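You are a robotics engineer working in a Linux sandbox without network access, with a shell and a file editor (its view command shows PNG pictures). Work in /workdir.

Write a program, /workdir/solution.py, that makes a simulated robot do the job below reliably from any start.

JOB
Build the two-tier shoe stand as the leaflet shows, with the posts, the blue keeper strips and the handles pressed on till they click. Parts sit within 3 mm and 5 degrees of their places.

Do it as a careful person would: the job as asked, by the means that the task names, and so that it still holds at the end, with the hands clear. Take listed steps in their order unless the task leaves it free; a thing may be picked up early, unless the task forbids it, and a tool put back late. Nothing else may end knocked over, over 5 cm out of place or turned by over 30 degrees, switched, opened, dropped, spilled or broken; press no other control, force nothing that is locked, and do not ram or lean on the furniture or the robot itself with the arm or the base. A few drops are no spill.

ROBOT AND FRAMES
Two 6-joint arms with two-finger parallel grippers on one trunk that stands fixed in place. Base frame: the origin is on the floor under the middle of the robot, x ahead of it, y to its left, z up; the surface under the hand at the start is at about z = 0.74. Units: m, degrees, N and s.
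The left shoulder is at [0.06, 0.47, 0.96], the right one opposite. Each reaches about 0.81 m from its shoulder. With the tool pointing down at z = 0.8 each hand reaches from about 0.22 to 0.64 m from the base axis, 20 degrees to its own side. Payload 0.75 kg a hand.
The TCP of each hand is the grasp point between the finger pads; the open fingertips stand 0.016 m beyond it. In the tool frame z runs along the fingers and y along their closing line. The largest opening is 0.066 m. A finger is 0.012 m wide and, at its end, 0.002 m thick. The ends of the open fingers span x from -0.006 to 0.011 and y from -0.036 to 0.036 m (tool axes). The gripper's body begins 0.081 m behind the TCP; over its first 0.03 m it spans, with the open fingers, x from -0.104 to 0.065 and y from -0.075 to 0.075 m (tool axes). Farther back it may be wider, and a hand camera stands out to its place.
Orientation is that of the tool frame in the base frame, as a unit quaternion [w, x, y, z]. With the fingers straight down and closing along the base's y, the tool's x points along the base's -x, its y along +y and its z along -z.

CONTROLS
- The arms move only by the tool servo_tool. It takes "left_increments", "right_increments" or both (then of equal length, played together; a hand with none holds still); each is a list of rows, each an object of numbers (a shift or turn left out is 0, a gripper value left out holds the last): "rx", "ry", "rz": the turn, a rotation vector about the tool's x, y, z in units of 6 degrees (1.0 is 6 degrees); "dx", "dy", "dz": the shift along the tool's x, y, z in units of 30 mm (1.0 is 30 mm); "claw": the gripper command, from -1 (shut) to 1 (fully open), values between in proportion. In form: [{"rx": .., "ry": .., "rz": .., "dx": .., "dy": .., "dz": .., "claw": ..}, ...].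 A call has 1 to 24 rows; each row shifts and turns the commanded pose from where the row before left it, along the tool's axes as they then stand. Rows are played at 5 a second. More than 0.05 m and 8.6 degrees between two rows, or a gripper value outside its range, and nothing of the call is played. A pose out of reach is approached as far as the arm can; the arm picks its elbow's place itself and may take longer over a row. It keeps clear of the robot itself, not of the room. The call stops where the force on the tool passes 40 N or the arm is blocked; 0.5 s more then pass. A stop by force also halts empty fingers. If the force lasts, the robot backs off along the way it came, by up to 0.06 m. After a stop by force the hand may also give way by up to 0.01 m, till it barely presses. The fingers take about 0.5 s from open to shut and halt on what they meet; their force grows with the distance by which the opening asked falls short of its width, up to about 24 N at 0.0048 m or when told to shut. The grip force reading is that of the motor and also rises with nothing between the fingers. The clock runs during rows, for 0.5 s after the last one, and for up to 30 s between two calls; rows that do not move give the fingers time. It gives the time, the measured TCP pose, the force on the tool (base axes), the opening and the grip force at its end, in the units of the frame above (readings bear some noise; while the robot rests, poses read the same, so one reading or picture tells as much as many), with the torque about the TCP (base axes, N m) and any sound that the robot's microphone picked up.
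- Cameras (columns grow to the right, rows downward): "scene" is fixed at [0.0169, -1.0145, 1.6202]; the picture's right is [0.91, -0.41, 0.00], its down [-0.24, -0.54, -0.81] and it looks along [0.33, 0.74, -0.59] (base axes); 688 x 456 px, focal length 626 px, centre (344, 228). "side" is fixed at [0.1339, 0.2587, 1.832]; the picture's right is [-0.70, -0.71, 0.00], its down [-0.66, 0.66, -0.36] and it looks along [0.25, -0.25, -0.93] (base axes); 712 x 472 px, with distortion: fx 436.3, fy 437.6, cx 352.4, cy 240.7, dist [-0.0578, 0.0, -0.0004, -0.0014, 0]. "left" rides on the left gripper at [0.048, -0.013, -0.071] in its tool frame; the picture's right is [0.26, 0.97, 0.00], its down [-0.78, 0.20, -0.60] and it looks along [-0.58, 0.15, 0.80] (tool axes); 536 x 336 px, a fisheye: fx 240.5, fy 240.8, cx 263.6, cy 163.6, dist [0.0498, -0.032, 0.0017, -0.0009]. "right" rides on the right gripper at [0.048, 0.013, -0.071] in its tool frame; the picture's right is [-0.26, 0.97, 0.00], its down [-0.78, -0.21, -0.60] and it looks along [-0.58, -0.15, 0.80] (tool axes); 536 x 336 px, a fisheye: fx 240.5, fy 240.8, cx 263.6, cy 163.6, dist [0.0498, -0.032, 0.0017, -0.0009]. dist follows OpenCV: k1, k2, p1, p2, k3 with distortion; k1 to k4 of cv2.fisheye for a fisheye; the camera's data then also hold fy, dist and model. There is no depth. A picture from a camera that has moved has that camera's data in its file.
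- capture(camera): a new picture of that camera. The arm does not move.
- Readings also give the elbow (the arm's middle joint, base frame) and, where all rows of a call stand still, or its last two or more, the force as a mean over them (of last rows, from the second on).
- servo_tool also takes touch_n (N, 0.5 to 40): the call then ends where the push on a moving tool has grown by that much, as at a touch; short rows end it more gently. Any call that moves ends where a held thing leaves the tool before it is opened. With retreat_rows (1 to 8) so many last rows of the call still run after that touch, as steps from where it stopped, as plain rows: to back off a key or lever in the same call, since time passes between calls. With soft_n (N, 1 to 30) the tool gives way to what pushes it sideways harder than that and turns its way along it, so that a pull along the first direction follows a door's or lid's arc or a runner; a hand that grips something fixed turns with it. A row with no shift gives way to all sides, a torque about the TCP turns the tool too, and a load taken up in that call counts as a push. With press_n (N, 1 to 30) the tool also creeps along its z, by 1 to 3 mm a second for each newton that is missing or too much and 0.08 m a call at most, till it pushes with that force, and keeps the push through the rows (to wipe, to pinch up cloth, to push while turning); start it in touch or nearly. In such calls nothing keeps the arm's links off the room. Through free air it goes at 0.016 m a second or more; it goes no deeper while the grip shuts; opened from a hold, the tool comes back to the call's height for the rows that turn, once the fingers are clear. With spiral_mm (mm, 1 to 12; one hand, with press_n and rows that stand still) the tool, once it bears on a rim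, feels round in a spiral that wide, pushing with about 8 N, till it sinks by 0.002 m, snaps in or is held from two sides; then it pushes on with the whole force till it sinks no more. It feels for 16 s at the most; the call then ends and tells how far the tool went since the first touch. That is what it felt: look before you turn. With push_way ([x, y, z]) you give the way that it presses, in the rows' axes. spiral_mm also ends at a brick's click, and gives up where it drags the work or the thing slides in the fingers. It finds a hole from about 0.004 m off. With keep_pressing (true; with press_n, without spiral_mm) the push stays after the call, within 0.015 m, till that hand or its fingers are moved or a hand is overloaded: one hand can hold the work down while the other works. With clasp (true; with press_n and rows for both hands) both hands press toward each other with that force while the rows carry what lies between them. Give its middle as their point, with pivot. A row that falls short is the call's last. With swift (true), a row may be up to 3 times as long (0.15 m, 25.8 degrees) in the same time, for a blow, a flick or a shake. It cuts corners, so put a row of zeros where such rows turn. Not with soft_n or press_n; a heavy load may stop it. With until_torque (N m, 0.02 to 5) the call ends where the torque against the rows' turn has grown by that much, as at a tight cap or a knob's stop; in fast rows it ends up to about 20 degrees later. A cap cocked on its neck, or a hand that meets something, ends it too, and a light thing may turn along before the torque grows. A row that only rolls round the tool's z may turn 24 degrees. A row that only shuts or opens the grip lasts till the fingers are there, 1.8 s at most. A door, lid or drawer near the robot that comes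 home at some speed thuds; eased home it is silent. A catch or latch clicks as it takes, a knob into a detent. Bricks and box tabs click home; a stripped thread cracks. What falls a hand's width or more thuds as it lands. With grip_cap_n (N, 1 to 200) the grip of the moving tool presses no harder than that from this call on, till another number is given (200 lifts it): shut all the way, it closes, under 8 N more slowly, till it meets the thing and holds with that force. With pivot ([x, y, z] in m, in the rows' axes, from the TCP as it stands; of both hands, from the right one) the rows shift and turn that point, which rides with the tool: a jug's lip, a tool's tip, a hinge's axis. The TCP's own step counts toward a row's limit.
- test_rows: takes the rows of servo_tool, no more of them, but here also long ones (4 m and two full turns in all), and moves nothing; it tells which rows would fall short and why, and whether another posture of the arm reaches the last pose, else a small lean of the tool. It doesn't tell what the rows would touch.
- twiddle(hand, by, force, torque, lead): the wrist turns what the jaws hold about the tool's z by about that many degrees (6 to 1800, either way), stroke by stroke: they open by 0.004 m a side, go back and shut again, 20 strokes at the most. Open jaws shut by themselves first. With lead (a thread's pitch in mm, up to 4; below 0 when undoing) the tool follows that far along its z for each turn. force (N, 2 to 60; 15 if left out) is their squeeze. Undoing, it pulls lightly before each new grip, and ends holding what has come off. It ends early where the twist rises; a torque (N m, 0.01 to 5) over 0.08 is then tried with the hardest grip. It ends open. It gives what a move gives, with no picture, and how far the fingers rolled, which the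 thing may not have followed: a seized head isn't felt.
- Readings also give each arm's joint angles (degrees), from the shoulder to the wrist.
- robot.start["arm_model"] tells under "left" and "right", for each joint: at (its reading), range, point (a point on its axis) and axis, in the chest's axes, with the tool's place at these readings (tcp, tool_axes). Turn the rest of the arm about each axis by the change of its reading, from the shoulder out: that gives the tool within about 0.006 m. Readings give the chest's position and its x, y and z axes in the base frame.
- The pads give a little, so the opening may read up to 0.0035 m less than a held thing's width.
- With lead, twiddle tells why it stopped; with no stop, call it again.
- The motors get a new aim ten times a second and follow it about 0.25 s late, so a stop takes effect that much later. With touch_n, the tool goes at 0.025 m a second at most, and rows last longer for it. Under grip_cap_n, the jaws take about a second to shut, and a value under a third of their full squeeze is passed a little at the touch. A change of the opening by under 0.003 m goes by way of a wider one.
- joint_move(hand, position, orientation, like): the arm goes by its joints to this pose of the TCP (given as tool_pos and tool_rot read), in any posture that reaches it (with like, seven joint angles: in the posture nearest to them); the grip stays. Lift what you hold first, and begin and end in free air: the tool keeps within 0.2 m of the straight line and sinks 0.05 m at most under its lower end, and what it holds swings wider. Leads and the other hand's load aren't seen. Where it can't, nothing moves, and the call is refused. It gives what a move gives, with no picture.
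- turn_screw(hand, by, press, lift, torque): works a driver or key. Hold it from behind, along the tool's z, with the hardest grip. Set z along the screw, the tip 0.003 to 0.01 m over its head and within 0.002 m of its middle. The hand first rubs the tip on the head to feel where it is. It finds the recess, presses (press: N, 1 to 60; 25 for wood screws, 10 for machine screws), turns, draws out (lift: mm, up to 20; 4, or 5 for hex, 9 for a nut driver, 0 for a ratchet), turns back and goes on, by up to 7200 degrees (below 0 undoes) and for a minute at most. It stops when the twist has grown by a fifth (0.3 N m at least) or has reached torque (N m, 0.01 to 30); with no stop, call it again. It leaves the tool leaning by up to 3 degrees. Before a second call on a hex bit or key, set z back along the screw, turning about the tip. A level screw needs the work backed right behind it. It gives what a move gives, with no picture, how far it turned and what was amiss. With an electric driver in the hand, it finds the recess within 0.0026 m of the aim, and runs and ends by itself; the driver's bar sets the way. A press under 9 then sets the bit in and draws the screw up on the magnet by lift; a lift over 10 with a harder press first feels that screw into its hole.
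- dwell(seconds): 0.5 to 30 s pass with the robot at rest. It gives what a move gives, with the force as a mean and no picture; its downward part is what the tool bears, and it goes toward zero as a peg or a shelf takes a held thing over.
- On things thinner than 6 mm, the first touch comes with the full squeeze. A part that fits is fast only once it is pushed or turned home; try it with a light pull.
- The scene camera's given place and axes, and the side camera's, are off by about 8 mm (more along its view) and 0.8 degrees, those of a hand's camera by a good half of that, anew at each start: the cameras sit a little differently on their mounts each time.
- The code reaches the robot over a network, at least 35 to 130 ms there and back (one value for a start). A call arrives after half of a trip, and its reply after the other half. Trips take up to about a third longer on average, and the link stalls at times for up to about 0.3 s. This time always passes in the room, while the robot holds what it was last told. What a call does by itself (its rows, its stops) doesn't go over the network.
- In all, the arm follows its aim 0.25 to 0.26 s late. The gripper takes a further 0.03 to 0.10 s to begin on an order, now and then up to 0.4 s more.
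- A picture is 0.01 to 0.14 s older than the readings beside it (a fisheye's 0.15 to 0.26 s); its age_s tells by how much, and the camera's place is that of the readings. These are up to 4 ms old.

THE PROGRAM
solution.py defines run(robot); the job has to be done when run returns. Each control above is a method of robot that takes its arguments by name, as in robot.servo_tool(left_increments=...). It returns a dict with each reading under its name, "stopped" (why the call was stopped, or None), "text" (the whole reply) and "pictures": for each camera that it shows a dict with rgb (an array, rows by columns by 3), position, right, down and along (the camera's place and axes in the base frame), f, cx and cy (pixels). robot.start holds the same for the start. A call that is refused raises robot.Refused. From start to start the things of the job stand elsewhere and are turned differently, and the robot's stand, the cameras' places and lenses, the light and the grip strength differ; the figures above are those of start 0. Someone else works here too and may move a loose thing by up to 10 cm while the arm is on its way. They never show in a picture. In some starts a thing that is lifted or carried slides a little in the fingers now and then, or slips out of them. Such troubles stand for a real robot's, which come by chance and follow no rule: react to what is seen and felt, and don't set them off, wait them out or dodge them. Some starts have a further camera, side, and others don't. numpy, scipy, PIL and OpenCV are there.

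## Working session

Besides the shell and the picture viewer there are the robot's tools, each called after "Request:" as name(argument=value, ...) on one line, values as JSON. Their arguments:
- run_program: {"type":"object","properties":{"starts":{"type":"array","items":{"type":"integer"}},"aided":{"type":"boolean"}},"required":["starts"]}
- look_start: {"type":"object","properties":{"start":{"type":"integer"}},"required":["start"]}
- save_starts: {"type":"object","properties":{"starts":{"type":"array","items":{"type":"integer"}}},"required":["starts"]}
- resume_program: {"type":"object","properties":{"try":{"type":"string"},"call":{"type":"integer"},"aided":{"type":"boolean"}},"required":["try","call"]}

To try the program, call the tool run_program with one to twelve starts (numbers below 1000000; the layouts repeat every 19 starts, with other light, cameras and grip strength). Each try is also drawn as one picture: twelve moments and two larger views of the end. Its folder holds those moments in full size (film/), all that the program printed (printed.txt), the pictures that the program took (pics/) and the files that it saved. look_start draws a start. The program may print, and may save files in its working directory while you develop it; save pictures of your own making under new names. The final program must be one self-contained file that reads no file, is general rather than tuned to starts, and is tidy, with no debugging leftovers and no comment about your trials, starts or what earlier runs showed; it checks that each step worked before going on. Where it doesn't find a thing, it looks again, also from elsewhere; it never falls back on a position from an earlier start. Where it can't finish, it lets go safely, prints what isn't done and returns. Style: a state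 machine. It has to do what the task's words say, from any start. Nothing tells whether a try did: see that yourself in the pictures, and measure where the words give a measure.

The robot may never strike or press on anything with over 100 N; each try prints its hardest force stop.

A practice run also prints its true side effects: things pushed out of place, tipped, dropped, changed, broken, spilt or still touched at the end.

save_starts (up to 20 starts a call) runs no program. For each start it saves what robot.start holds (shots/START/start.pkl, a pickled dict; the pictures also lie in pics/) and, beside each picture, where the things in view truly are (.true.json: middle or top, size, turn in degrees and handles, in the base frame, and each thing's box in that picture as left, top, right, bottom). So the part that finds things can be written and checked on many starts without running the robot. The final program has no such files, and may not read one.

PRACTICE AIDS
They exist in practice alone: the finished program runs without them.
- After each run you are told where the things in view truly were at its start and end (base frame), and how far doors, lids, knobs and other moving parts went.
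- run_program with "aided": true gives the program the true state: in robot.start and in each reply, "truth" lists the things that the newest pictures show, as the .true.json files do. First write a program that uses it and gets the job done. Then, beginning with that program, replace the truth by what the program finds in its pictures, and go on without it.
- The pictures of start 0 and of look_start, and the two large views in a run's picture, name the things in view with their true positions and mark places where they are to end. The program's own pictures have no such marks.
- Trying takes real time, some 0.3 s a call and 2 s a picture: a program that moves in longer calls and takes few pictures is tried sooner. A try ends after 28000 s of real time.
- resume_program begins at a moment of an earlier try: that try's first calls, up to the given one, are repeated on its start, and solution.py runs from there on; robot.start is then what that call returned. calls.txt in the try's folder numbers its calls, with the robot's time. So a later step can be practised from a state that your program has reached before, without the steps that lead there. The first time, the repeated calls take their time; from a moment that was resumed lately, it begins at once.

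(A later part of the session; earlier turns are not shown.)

```bash
cd /workdir; wc -l src/*.py dev/*.py; cat src/a_geom.py src/b_shapes.py src/bb_parts.py
```

```text
    96 src/a_geom.py
   109 src/b_shapes.py
    53 src/bb_parts.py
   283 src/c_vision.py
    86 src/d_kin.py
    64 src/e_calib.py
   154 src/f_find.py
   199 src/g_arm.py
   101 src/h_kit.py
   277 src/i_plan.py
   432 src/j_job.py
    40 dev/basic.py
    31 dev/dimfit.py
    10 dev/ed.py
    24 dev/env.py
    38 dev/kin.py
     2 dev/layouts.py
    19 dev/logs.py
    74 dev/mock.py
    13 dev/mont.py
    13 dev/ov.py
    18 dev/plot.py
    27 dev/pshapes.py
    17 dev/replay.py
    19 dev/sum.py
    34 dev/tail.py
    37 dev/trace.py
  2270 total
"""Builds the two-tier shoe stand with two arms and their hand cameras."""
import contextlib
import itertools
import re

import cv2
import numpy as np
from scipy.ndimage import map_coordinates
from scipy.spatial import cKDTree
from scipy.spatial.transform import Rotation

TABLE = 0.74
X, Y, Z = np.eye(3)
MM = 0.001
DEG = np.pi / 180


# ------------------------------------------------------------------ geometry

def turn(vector):
    """Rotation matrix of a rotation vector."""
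    return cv2.Rodrigues(np.asarray(vector, float))[0]


def turn_vector(rot):
    return Rotation.from_matrix(rot).as_rotvec()


def pose(position=(0, 0, 0), rot=None):
    result = np.eye(4)
    result[:3, 3] = position
    if rot is not None:
        result[:3, :3] = rot
    return result


def flat_pose(x, y, yaw, z=TABLE):
    return pose((x, y, z), turn(Z * yaw))


def yaw_of(T):
    return np.arctan2(T[1, 0], T[0, 0])


def inverse(T):
    return np.linalg.inv(T)


def apply(T, points):
    return np.asarray(points) @ T[:3, :3].T + T[:3, 3]


def apply_each(poses, points):
    """The same points carried by each pose of an array."""
    return points @ np.swapaxes(poses[..., :3, :3], -1, -2) + poses[..., None, :3, 3]


def shifted(T, shift):
    return pose(shift) @ T


def nudged(T, step):
    """T shifted by step[:3] and turned about its own origin by step[3:]."""
    return pose(T[:3, 3] + step[:3], turn(step[3:]) @ T[:3, :3])


def difference(A, B):
    """The step that nudges B onto A."""
    rotation = turn_vector(A[..., :3, :3] @ np.swapaxes(B[..., :3, :3], -1, -2))
    return np.concatenate([A[..., :3, 3] - B[..., :3, 3], rotation], axis=-1)


def norm(v):
    return np.sqrt(np.sum(np.square(v), axis=-1))


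def unit(v):
    return v / np.maximum(norm(v), 1e-12)[..., None]


def skew(v):
    return np.array([[0, -v[2], v[1]], [v[2], 0, -v[0]], [-v[1], v[0], 0]])


def spaced(a, b, step):
    """Points about one step apart between a and b, the ends left out."""
    a, b = np.asarray(a, float), np.asarray(b, float)
    count = max(1, int(round(norm(b - a) / step)))
    return a + np.outer((np.arange(count) + 0.5) / count, b - a)


def thinned(points, step):
    """One of the points from each cube of that size."""
    return points[np.unique(np.round(points / step), axis=0, return_index=True)[1]]


# ------------------------------------------------------------- part drawings

CONTOUR, CREASE, HOLE = range(3)
FILLET = 0.8 * MM


class Shape:
    """A solid made of boxes and cylinders, with the edges that a camera sees of it."""

    def __init__(self, name, colour, boxes=(), cylinders=(), tube=None, holes=(), step=2.5 * MM):
        self.name, self.colour, self.step = name, colour, step
        self.boxes = np.array([np.sort(box, axis=0) for box in boxes], float).reshape(-1, 2, 3)
        rounds = list(cylinders)
        if tube is not None:
            rounds += [(a, b, tube[1]) for a, b in zip(tube[0], tube[0][1:])]
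        self.starts = np.array([c[0] for c in rounds], float).reshape(-1, 3)
        self.ends = np.array([c[1] for c in rounds], float).reshape(-1, 3)
        self.radii = np.array([c[2] for c in rounds], float)
        self.lengths = norm(self.ends - self.starts)
        self.axes = unit(self.ends - self.starts)
        self.edges = self._sharp_edges(len(cylinders), holes)
        spine = [np.r_[p, axis, r] for a, b, axis, r in zip(self.starts, self.ends, self.axes, self.radii)
                 for p in spaced(a, b, step)]
        self.spine = np.array(spine).reshape(-1, 7)
        skin = np.vstack([self.edges[:, :3]] + [p[:3] + self._ring(p[3:6], p[6]) * p[6] for p in self.spine])
        self.skin = thinned(skin, 3 * MM)
        self.hull = thinned(skin, 12 * MM)

    def contains(self, points):
        points = points[:, None]
        in_box = ((points > self.boxes[:, 0]) & (points < self.boxes[:, 1])).all(2).any(1)
        along = ((points - self.starts) * self.axes).sum(2)
        across = norm(points - self.starts - along[..., None] * self.axes)
        return in_box | ((along > 0) & (along < self.lengths) & (across < self.radii)).any(1)

    def _ring(self, axis, radius):
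        u = unit(np.cross(axis, X if abs(axis[0]) < 0.9 else Y))
        angles = np.linspace(0, 2 * np.pi, max(12, int(3 * np.pi * radius / self.step)), endpoint=False)
        return np.outer(np.cos(angles), u) + np.outer(np.sin(angles), np.cross(axis, u))

    def _sharp_edges(self, capped, holes):
        """Rows of a point, the normals of the two faces that meet there, and a flag for a hole's rim."""
        rows = []
        for box in self.boxes:
            for axis, s, t in itertools.product(range(3), (0, 1), (0, 1)):
                i, j = (axis + 1) % 3, (axis + 2) % 3
                a, b = box.copy()
                a[i] = b[i] = box[s, i]
                a[j] = b[j] = box[t, j]
                faces = np.r_[np.eye(3)[i] * (2 * s - 1), np.eye(3)[j] * (2 * t - 1)]
                rows += [np.r_[p, faces, 0] for p in spaced(a, b, self.step)]
        for k in range(capped):
            for centre, sign in ((self.starts[k], -1), (self.ends[k], 1)):
                rows += [np.r_[centre + out * self.radii[k], self.axes[k] * sign, out, 0]
                         for out in self._ring(self.axes[k], self.radii[k])]
        rows = np.array(rows)
        aside = (rows[:, 3:6] - rows[:, 6:9]) * 0.2 * MM
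        rows = list(rows[~self.contains(rows[:, :3] + aside) & ~self.contains(rows[:, :3] - aside)])
        for centre, axis, radius in holes:
            rows += [np.r_[centre + out * radius, axis, -out, 1] for out in self._ring(axis, radius)]
        return np.array(rows)

    def outline(self, eye):
        """Edge points that face the eye, their tangents, their outward ways and their kinds."""
        point, first, second, hole = np.split(self.edges, (3, 6, 9), axis=1)
        sight = unit(eye - point)
        front = np.c_[(first * sight).sum(1), (second * sight).sum(1)]
        hole = hole[:, 0] > 0
        kind = np.where(hole, HOLE, np.where(front.min(1) <= 0, CONTOUR, CREASE))
        keep = np.where(hole, front[:, 0] > 0.3, np.where(kind == CONTOUR, front.max(1) > 0, front.min(1) > 0.2))
        tangent, bisector = np.cross(first, second), unit(first + second)
        grazed = unit(np.cross(tangent, sight))
        grazed *= np.sign((grazed * bisector).sum(1, keepdims=True))
        normal = np.where((kind == CONTOUR)[:, None], grazed, bisector)
        point = point + (normal - first - second) * FILLET * ~hole[:, None]
        centre, axis, radius = np.split(self.spine, (3, 6), axis=1)
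        away = eye - centre
        away -= (away * axis).sum(1, keepdims=True) * axis
        cosine = np.minimum(radius / np.maximum(norm(away), 1e-9)[:, None], 1)
        side = np.cross(axis, unit(away)) * np.sqrt(1 - cosine ** 2)
        out = np.vstack([unit(away) * cosine + side, unit(away) * cosine - side])
        return (np.vstack([point[keep], np.tile(centre, (2, 1)) + out * np.tile(radius, (2, 1))]),
                np.vstack([tangent[keep], axis, axis]),
                np.vstack([normal[keep], out]),
                np.r_[kind[keep], np.full(len(out), CONTOUR)])

    def depth(self, eye, rays):
        """How far each ray from the eye runs before it meets the solid."""
        result = np.full(len(rays), np.inf)
        with np.errstate(divide="ignore", invalid="ignore"):
            if len(self.boxes):
                enter, leave = 0.0, np.inf
                for k in range(3):
                    a, b = ((self.boxes[:, s, k] - eye[k]) / rays[:, k, None] for s in (0, 1))
                    enter, leave = np.maximum(enter, np.minimum(a, b)), np.minimum(leave, np.maximum(a, b))
                result = np.where(enter < leave, enter, np.inf).min(1)
            if len(self.radii):
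                height = ((eye - self.starts) * self.axes).sum(1)
                offset = eye - self.starts - height[:, None] * self.axes
                slope = rays @ self.axes.T
                a, b = 1 - slope ** 2, rays @ offset.T
                root = np.sqrt(b * b - a * (norm(offset) ** 2 - self.radii ** 2))
                low, high = -height / slope, (self.lengths - height) / slope
                enter = np.maximum(np.maximum((-b - root) / a, np.minimum(low, high)), 0)
                leave = np.minimum((-b + root) / a, np.maximum(low, high))
                result = np.minimum(result, np.where(enter < leave, enter, np.inf).min(1))
        return result


# ---------------------------------------------- the kit (dimensions in mm)

HALF_DEPTH, HALF_WIDTH = 90, 155  # from the stand's middle to the posts
POCKETS, PINS, ENDS = (-54, -18, 18, 54), (-36, 36), (-HALF_DEPTH, HALF_DEPTH)
POCKET_FLOOR, BAR_TOP, RING_TOP, PIN_TOP = 10, 20.7, 26, 28
LOWER_TIER = 10.3
POST_FOOT, POST_SHOULDER, POST_TOP = 18, 139, 183.2
UPPER_TIER = LOWER_TIER + RING_TOP - POST_FOOT + POST_SHOULDER
ROD_RADIUS, ROD_END = 5, 162
STRIP_TOP = 12.6


def mm(*values):
    return np.array(values, float) * MM


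def upright(x, y, low, high, radius):
    return mm(x, y, low), mm(x, y, high), radius * MM


def side_bar(y, z, outward):
    """Boxes and cylinders of a bar whose pockets are walled on the outward side."""
    def box(x0, x1, y0, y1, z0, z1):
        return mm((x0, y + outward * y0, z + z0), (x1, y + outward * y1, z + z1))

    cuts = [-82] + [x + side for x in POCKETS for side in (-5.7, 5.7)] + [82]
    boxes = [box(-82, 82, -12, 12, 1, POCKET_FLOOR), box(-82, 82, 8, 12, POCKET_FLOOR, BAR_TOP)]
    boxes += [box(a, b, -12, 8, POCKET_FLOOR, BAR_TOP) for a, b in zip(cuts[::2], cuts[1::2])]
    pins = [upright(x, y, z + BAR_TOP, z + PIN_TOP, 2.7) for x in PINS]
    return boxes, pins + [upright(x, y, z / 2, z + RING_TOP, 11.8) for x in ENDS]


def base_frame():
    left, right = (side_bar(side * HALF_WIDTH, LOWER_TIER, side) for side in (1, -1))
    rails = [mm((x - 5.9, -HALF_WIDTH, 12), (x + 5.9, HALF_WIDTH, 22)) for x in ENDS]
    return left[0] + right[0] + rails, left[1] + right[1]


def arch(angle):
    return mm(HALF_DEPTH * np.cos(angle), 0, 29.5 + 62.4 * np.sin(angle))


FRAME = Shape("base frame", "grey", *base_frame(), step=3 * MM)
BAR = Shape("side bar", "grey", *side_bar(0, 0, 1))
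ROD = Shape("rod", "steel", cylinders=[(mm(-ROD_END, 0, 0), mm(ROD_END, 0, 0), ROD_RADIUS * MM)], step=3 * MM)
STRIP = Shape("keeper strip", "blue", [mm((-69, -12, 0), (69, 12, STRIP_TOP))],
              holes=[(mm(x, 0, STRIP_TOP), Z, 3.1 * MM) for x in PINS])
POST = Shape("post", "grey", cylinders=[upright(0, 0, 0, POST_FOOT, 5.9), upright(0, 0, POST_FOOT, POST_SHOULDER, 8.7),
                                        upright(0, 0, POST_SHOULDER, POST_TOP, 5.9)])
HANDLE = Shape("handle", "grey", cylinders=[upright(x, 0, 0, 27, 11.6) for x in ENDS],
               tube=([arch(angle) for angle in np.linspace(0, np.pi, 21)], 7.7 * MM))
```

```bash
cd /workdir; cat src/c_vision.py src/d_kin.py
```

```text
# -------------------------------------------------------------------- vision

BLUENESS = {"wood": -0.5, "table": 0.0, "steel": 0.14, "grey": 0.26, "blue": 0.8}
COLOURS = list(BLUENESS)
HALO = 0.2  # pixels by which blur may widen or narrow a whole contour


class Part:
    """A thing of known shape at an estimated pose T."""

    def __init__(self, shape, T):
        self.shape, self.T = shape, T


def ramp(value, start, end):
    return np.clip((value - start) / (end - start), 0, 1)


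def sample(image, pixels, outside=0.0):
    """Bilinear samples of an image at an array of (column, row) places."""
    flat = np.asarray(pixels, np.float32).reshape(-1, 2)
    padded = np.zeros((len(flat) // 1024 + 1, 1024, 2), np.float32)
    padded.reshape(-1, 2)[:len(flat)] = flat
    values = cv2.remap(image, padded, None, cv2.INTER_LINEAR, borderValue=(outside,) * 3)
    return values.reshape(-1, *image.shape[2:])[:len(flat)].reshape(pixels.shape[:-1] + image.shape[2:])


class View:
    """A picture with its lens, its estimated camera pose T and its colour maps."""

    def __init__(self, picture, table_colour=None, joints=None):
        self.joints = joints
        self.focal = np.array([picture["f"], picture["fy"]])
        self.centre = np.array([picture["cx"], picture["cy"]])
        self.dist = np.array(picture["dist"])
        axes = np.array([picture["right"], picture["down"], picture["along"]]).T
        self.T = pose(picture["position"], Rotation.from_matrix(axes).as_matrix())
        self.raw = np.asarray(picture["rgb"], np.float32)
        self.balance(self._commonest_colour() if table_colour is None else table_colour)

    def balance(self, table_colour):
        """Scales the colours so that the table is white, and makes the maps."""
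        rgb = self.raw / np.float32(table_colour)
        pixels = cv2.blur(rgb, (5, 5))[::4, ::4].reshape(-1, 3)
        white = pixels[(np.ptp(pixels, axis=1) < 0.04) & (pixels[:, 1] > 0.55), 1]
        self.table_colour = table_colour
        self.rgb = rgb / np.float32(np.percentile(white, 60) if len(white) > 200 else 1)
        soft = cv2.GaussianBlur(self.rgb, (0, 0), 0.8) + 0.02
        self.light = soft.mean(2)
        self.blueness = np.log(2 * soft[..., 2] / (soft[..., 0] + soft[..., 1]))
        self.redness = np.log(soft[..., 0] / soft[..., 1])
        self.black = self._black_things()
        self.usable = 1 - cv2.dilate(self.black, np.ones((3, 3), np.uint8)).astype(np.float32)

    def _commonest_colour(self):
        """The colour of the work table: the least blue of the large pale areas."""
        pixels = cv2.blur(self.raw, (5, 5))[::4, ::4].reshape(-1, 3) + 1
        blueness = np.log(2 * pixels[:, 2] / (pixels[:, 0] + pixels[:, 1]))
        pale = (abs(np.log(pixels[:, 0] / pixels[:, 1])) < 0.22) & (abs(blueness) < 0.3)
        pale &= pixels[:, 1] > 0.6 * np.percentile(pixels[:, 1], 90)
        grid = np.arange(-0.3, 0.3, 0.005)
        counts = (abs(blueness[pale] - grid[:, None]) < 0.015).sum(1)
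        first = np.argmax(counts > 0.3 * counts.max())
        peak = grid[first + np.argmax(counts[first:first + 7])]
        return np.median(pixels[pale & (abs(blueness - peak) < 0.02)], axis=0)

    def _black_things(self):
        """Mask of the grippers and the lens's rim."""
        dark = (self.light < 0.2) | ((self.light < 0.36) & (self.blueness < 0.23) & (self.blueness > -0.2))
        dark = cv2.morphologyEx(dark.astype(np.uint8), cv2.MORPH_OPEN, np.ones((3, 3), np.uint8))
        _, labels, stats, _ = cv2.connectedComponentsWithStats(dark)
        large = stats[:, cv2.CC_STAT_AREA] > 600
        large[0] = False
        return cv2.morphologyEx(large[labels].astype(np.uint8), cv2.MORPH_CLOSE, np.ones((5, 5), np.uint8))

    def likeness(self, colour):
        """How much each pixel looks like a material, from 0 to 1."""
        b, r = self.blueness, self.redness
        if colour == "blue":
            return ramp(b, 0.38, 0.52)
        if colour == "wood":
            return ramp(b, -0.15, -0.28) * ramp(r, 0.5, 0.35)
        if colour == "steel":
            return ramp(b - r, 0.08, 0.17) * ramp(b, 0.25, 0.2) * ramp(r + 0.4 * b, -0.005, -0.025)
        return ramp(b, 0.12, 0.19) * ramp(b, 0.55, 0.42) * ramp(self.light, 1.1, 0.9)

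    def project(self, points, T=None):
        T = self.T if T is None else T
        local = (points - T[:3, 3]) @ T[:3, :3]
        radius = np.maximum(norm(local[..., :2]), 1e-9)
        angle = np.minimum(np.arctan2(radius, local[..., 2]), 1.45)
        k, s = self.dist, angle * angle
        scale = angle * (1 + s * (k[0] + s * (k[1] + s * (k[2] + s * k[3])))) / radius
        return local[..., :2] * scale[..., None] * self.focal + self.centre

    def cover(self, parts):
        """Mask of the pixels that the parts fill."""
        mask = np.zeros(self.light.shape, np.uint8)
        for part in parts:
            points = apply(part.T, part.shape.skin)
            radii = self.focal[0] * 3 * MM / np.maximum(norm(points - self.T[:3, 3]), 0.02)
            for pixel, radius in zip(self.project(points).round().astype(int).tolist(), radii):
                cv2.circle(mask, pixel, int(radius + 0.5), 1, -1)
        return cv2.morphologyEx(mask, cv2.MORPH_CLOSE, np.ones((9, 9), np.uint8))

    def first_hits(self, points, parts):
        """Along the sight lines to the points: distance and colour of the first part met."""
        eye = self.T[:3, 3]
        rays = unit(points - eye)
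        depth, colour = np.full(len(rays), np.inf), np.full(len(rays), COLOURS.index("table"))
        for part in parts:
            hit = part.shape.depth(apply(inverse(part.T), eye), rays @ part.T[:3, :3])
            colour[hit < depth] = COLOURS.index(part.shape.colour)
            depth = np.minimum(depth, hit)
        return depth, colour


class Edges:
    """The edges of one part that one view should show, and where the picture has them."""

    def __init__(self, view, part, scene):
        self.view, self.part = view, part
        eye = view.T[:3, 3]
        point, tangent, out, kind = part.shape.outline(apply(inverse(part.T), eye))
        keep = sample(view.usable, view.project(apply(part.T, point))) > 0.5
        point, tangent, out, kind = point[keep], tangent[keep], out[keep], kind[keep]
        beside = apply(part.T, point + out * 0.5 * MM)
        depth, behind = view.first_hits(beside, scene)
        keep = depth > norm(beside - eye) - 1 * MM
        self.point, self.kind = point[keep], kind[keep]
        contrast = BLUENESS[part.shape.colour] - np.array(list(BLUENESS.values()))[behind[keep]]
        self.polarity = np.where(self.kind == CONTOUR, np.sign(contrast), 0)

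        self.seen = view.project(apply(part.T, self.point))
        onward = view.project(apply(part.T, self.point + tangent[keep] * part.shape.step / 25)) - self.seen
        self.along, self.size = unit(onward), np.minimum(25 * norm(onward) / 1.5, 1)
        outward = view.project(apply(part.T, self.point + out[keep] * 0.1 * MM)) - self.seen
        across = self.along[:, ::-1] * (1, -1)
        self.across = across * np.where((across * outward).sum(1) < 0, -1, 1)[:, None]

    def search(self, reaches):
        """Looks across each edge point, up to its reach in pixels either way, for the step that belongs to it."""
        view, here, along = self.view, self.seen, self.along
        self.reaches, reach = reaches, int(np.ceil(reaches.max()))
        offsets = np.arange(-reach - 3, reach + 4)
        line = here[:, None] + offsets[:, None] * self.across[:, None]
        rgb = sum(sample(view.rgb, line + k * along[:, None]) for k in (-1.2, 0, 1.2)) / 3
        clear = sample(view.usable, line) > 0.9
        clear = clear[:, :-6] & clear[:, 3:-3] & clear[:, 6:]
        own = BLUENESS[self.part.shape.colour]
        inside = sample(view.blueness, line - 0.5 * self.across[:, None])
        inside = np.where(abs(inside[:, :-6] - own) < abs(inside[:, 2:-4] - own), inside[:, :-6], inside[:, 2:-4])
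        matches = abs(inside - own) < 0.03 + 0.35 * abs(own)
        if matches[:, reach].sum() > 10:
            own = np.median(inside[:, reach][matches[:, reach]])
        tinted = (self.polarity != 0)[:, None]
        tint = (rgb[..., 0] + rgb[..., 1]) / 2 - np.exp(-0.75 * own) * rgb[..., 2]
        signal = np.where(tinted, tint * self.polarity[:, None] / abs(1 - np.exp(-own)), 2 * rgb.mean(2))
        slope = (2 * (signal[:, 3:-1] - signal[:, 1:-3]) + signal[:, 4:] - signal[:, :-4]) / 3
        slope = np.where(tinted, slope, abs(slope))
        left, middle, right = slope[:, :-2], slope[:, 1:-1], slope[:, 2:]
        valid = (middle >= left) & (middle > right) & (middle > 0.12) & clear
        stretch = offsets[3:-3] / reaches[:, None]
        valid &= np.where(tinted, matches, reaches[:, None] <= 4) & (abs(stretch) <= 1)
        score = np.where(valid, np.minimum(middle, 0.5) * np.exp(-0.9 * stretch ** 2), 0)
        rows, best = np.arange(len(here)), score.argmax(1)
        a, b, c = left[rows, best], middle[rows, best], right[rows, best]
        shift = best - reach + np.clip(0.5 * (c - a) / np.maximum(2 * b - a - c, 1e-6), -0.5, 0.5)
        self.found = score[rows, best] > 0
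        self.expected = clear[:, reach] & tinted[:, 0]
        self.seen = here + shift[:, None] * self.across
        self.trust = self.found * np.minimum(b / 0.4, 1) ** 2 * np.where(tinted[:, 0] | (self.kind == HOLE), 1, 0.4)

    def misses(self):
        return ((self.view.project(apply(self.part.T, self.point)) - self.seen) * self.across).sum(1)

    def linearised(self):
        """The misses in pixels, and their derivatives by a nudge of the part and of the camera."""
        world = apply(self.part.T, self.point)
        pixels = self.view.project(world + np.vstack([0 * X, np.eye(3) * 1e-5])[:, None])
        slope = ((pixels[1:] - pixels[0]) * self.across).sum(2).T / 1e-5
        by_part, by_view = (np.c_[slope, np.cross(world - body.T[:3, 3], slope)] for body in (self.part, self.view))
        return ((pixels[0] - self.seen) * self.across).sum(1), by_part, -by_view


class Prior:
    """The belief that a body keeps its present pose, in the room or on a carrier."""

    def __init__(self, body, millimetres, degrees, carrier=None, axes=None):
        self.body, self.carrier = body, carrier
        self.rest = body.T if carrier is None else inverse(carrier.T) @ body.T
        self.weight = np.diag(np.r_[np.ones(3) * millimetres * MM, np.ones(3) * degrees * DEG] ** -2)
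        if axes is not None:
            change = np.kron(np.eye(2), axes[:3, :3].T) @ lever(axes[:3, 3] - body.T[:3, 3])
            self.weight = change.T @ self.weight @ change


def lever(arm):
    """Turns a nudge about one origin into the same motion about the origin moved by arm."""
    result = np.eye(6)
    result[:3, 3:] = -skew(arm)
    return result


class Fit:
    """Adjusts the poses that have priors until the parts' edges lie on those of the pictures."""

    def __init__(self, pairs, priors, scene=()):
        self.bodies = list(dict.fromkeys(prior.body for prior in priors))
        self.priors, self.edges = priors, []
        scene = list(dict.fromkeys([part for _, part in pairs] + list(scene)))
        self._improve()
        doubt = self.covariance
        for narrowing in (2.5, 1.5, 0.8, 0.4, 0.2, 0.0):
            self.edges = [Edges(view, part, scene) for view, part in pairs]
            self.edges = [edges for edges in self.edges if len(edges.point)]
            for edges in self.edges:
                slopes = self._linearised(edges)[1]
                pixels = np.minimum(np.sqrt(((slopes @ doubt) * slopes).sum(1)), 14)
                edges.search(np.maximum(narrowing * pixels, 2))
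            for width in (0.6, 0.35, 0.25):
                self._improve(width)
            if all(edges.reaches.max() < 2.5 for edges in self.edges):
                break

    def _slot(self, body):
        start = 6 * self.bodies.index(body)
        return slice(start, start + 6)

    def _linearised(self, edges):
        misses, by_part, by_view = edges.linearised()
        slopes = np.zeros((len(misses), 6 * len(self.bodies)))
        for body, slope in ((edges.part, by_part), (edges.view, by_view)):
            if body in self.bodies:
                slopes[:, self._slot(body)] = slope
        return misses, slopes

    def _improve(self, width=1.0):
        size = 6 * len(self.bodies)
        normal, gradient = np.zeros((size, size)), np.zeros(size)
        for edges in self.edges:
            misses, slopes = self._linearised(edges)
            scale = width * edges.reaches
            weight = edges.trust / (1 + (misses / scale) ** 2) ** 2 / (1.5 * scale) ** 2
            halo = weight * (edges.polarity != 0)
            weighted = slopes.T * weight - np.outer(slopes.T @ halo, halo) / (halo.sum() + HALO ** -2)
            gradient += weighted @ misses
            normal += weighted @ slopes
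        self.evidence = normal.copy()
        for prior in self.priors:
            slope = np.zeros((6, size))
            slope[:, self._slot(prior.body)] = np.eye(6)
            rest = prior.rest if prior.carrier is None else prior.carrier.T @ prior.rest
            if prior.carrier in self.bodies:
                slope[:, self._slot(prior.carrier)] = -lever(rest[:3, 3] - prior.carrier.T[:3, 3])
            normal += slope.T @ prior.weight @ slope
            gradient += slope.T @ prior.weight @ difference(prior.body.T, rest)
        self.covariance = np.linalg.inv(normal)
        step = -self.covariance @ gradient
        for body in self.bodies:
            body.T = nudged(body.T, step[self._slot(body)])

    def support(self, part=None, view=None):
        """How many contour points the pictures confirm, and their share of those in sight."""
        good = total = 0
        for edges in self.edges:
            if part in (None, edges.part) and view in (None, edges.view):
                good += edges.size @ (edges.expected & edges.found & (abs(edges.misses()) < 1))
                total += edges.size @ edges.expected
        return int(good), float(good / max(total, 1))

    def in_sight(self, part):
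        return sum(edges.size @ edges.expected for edges in self.edges if edges.part is part)

    def merit(self, part):
        """The strength of all the part's confirmed edges, less a fine for those that the pictures lack."""
        return sum(np.sum(np.sqrt(edges.trust) * (abs(edges.misses()) < 0.8) - 0.25)
                   for edges in self.edges if edges.part is part)

    def spread(self, body):
        return self.covariance[self._slot(body), self._slot(body)]


# ---------------------------------------------------------------- kinematics

UPPER_ARM, FOREARM, HAND = 0.30585, 0.3, 0.1998
ELBOW_CRANK = 11.227 * DEG
JOINT_LOW = np.array([-110, -60, 31, -115, 15, -168]) * DEG
JOINT_HIGH = np.array([110, 67, 160, 115, 122, 168]) * DEG


def spin(axis, angles):
    """Rotations about one coordinate axis by an array of angles."""
    i, j = (axis + 1) % 3, (axis + 2) % 3
    rot = np.zeros(np.shape(angles) + (3, 3))
    rot[..., axis, axis] = 1
    rot[..., i, i] = rot[..., j, j] = np.cos(angles)
    rot[..., j, i] = np.sin(angles)
    rot[..., i, j] = -rot[..., j, i]
    return rot


def forward(shoulder, q):
    """Tool poses and elbow places for joint angles; all rolls count anticlockwise."""
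    heading = spin(2, q[..., 0])
    elbow = shoulder + UPPER_ARM * (heading @ spin(1, q[..., 1] + ELBOW_CRANK))[..., 2]
    forearm = heading @ spin(1, q[..., 1] + q[..., 2])
    T = np.zeros(q.shape[:-1] + (4, 4))
    T[..., :3, :3] = forearm @ spin(2, q[..., 3]) @ spin(1, q[..., 4]) @ spin(2, q[..., 5])
    T[..., :3, 3] = elbow + FOREARM * forearm[..., 2] + HAND * T[..., :3, 2]
    T[..., 3, 3] = 1
    return T, elbow


def backward(shoulder, T):
    """Joint angles for tool poses; a pose out of reach gives a stretched arm."""
    wrist = T[..., :3, 3] - HAND * T[..., :3, 2] - shoulder
    span = np.clip(norm(wrist), 0.05, UPPER_ARM + FOREARM - 1e-6)
    heading = np.arctan2(wrist[..., 1], wrist[..., 0])
    bend = np.arccos((span ** 2 - UPPER_ARM ** 2 - FOREARM ** 2) / (2 * UPPER_ARM * FOREARM))
    lean = np.arctan2(norm(wrist[..., :2]), wrist[..., 2])
    lean = lean - np.arccos((span ** 2 + UPPER_ARM ** 2 - FOREARM ** 2) / (2 * UPPER_ARM * span))
    rest = np.swapaxes(spin(2, heading) @ spin(1, lean + bend), -1, -2) @ T[..., :3, :3]
    return np.stack([heading, lean - ELBOW_CRANK, bend + ELBOW_CRANK,
                     np.arctan2(rest[..., 1, 2], rest[..., 0, 2]), np.arccos(np.clip(rest[..., 2, 2], -1, 1)),
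                     np.arctan2(rest[..., 2, 1], -rest[..., 2, 0])], axis=-1)


def within_range(q):
    return ((q > JOINT_LOW) & (q < JOINT_HIGH)).all(-1)


def jacobian(q):
    """The tool's nudge for each radian of each joint."""
    T = forward(0 * X, q + np.vstack([np.zeros(6), np.eye(6) * 1e-6]))[0]
    rate = (T[1:] - T[0]) / 1e-6
    swirl = rate[:, :3, :3] @ T[0, :3, :3].T
    return np.c_[rate[:, :3, 3], swirl[:, 2, 1], swirl[:, 0, 2], swirl[:, 1, 0]].T


def tool_axes(heading, lean, roll=0.0):
    """The tool pointing down, leant out toward a heading and rolled about itself."""
    return spin(2, heading) @ spin(1, np.pi - lean) @ spin(2, roll)


class ArmModel:
    """Where an arm's tool and camera truly are, given the errors of its joints, its foot and its camera's mount."""

    SPREAD = np.repeat([2 * DEG, 2 * DEG, 3 * MM, 0.6 * DEG, 5 * MM, 0.3 * DEG], 3)

    def __init__(self, shoulder, stated_mount, errors=np.zeros(18)):
        self.shoulder, self.stated_mount = shoulder, stated_mount
        self.offsets = errors[:6]
        self.foot = self.calibrated_foot = nudged(pose(shoulder), errors[6:12])
        self.mount = nudged(stated_mount, errors[12:])

    def with_errors(self, errors):
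        return ArmModel(self.shoulder, self.stated_mount, errors)

    def tool(self, q):
        return self.foot @ forward(0 * X, q + self.offsets)[0]

    def camera(self, q):
        return self.tool(q) @ self.mount

    def joints(self, T):
        return backward(0 * X, inverse(self.foot) @ T) - self.offsets
```

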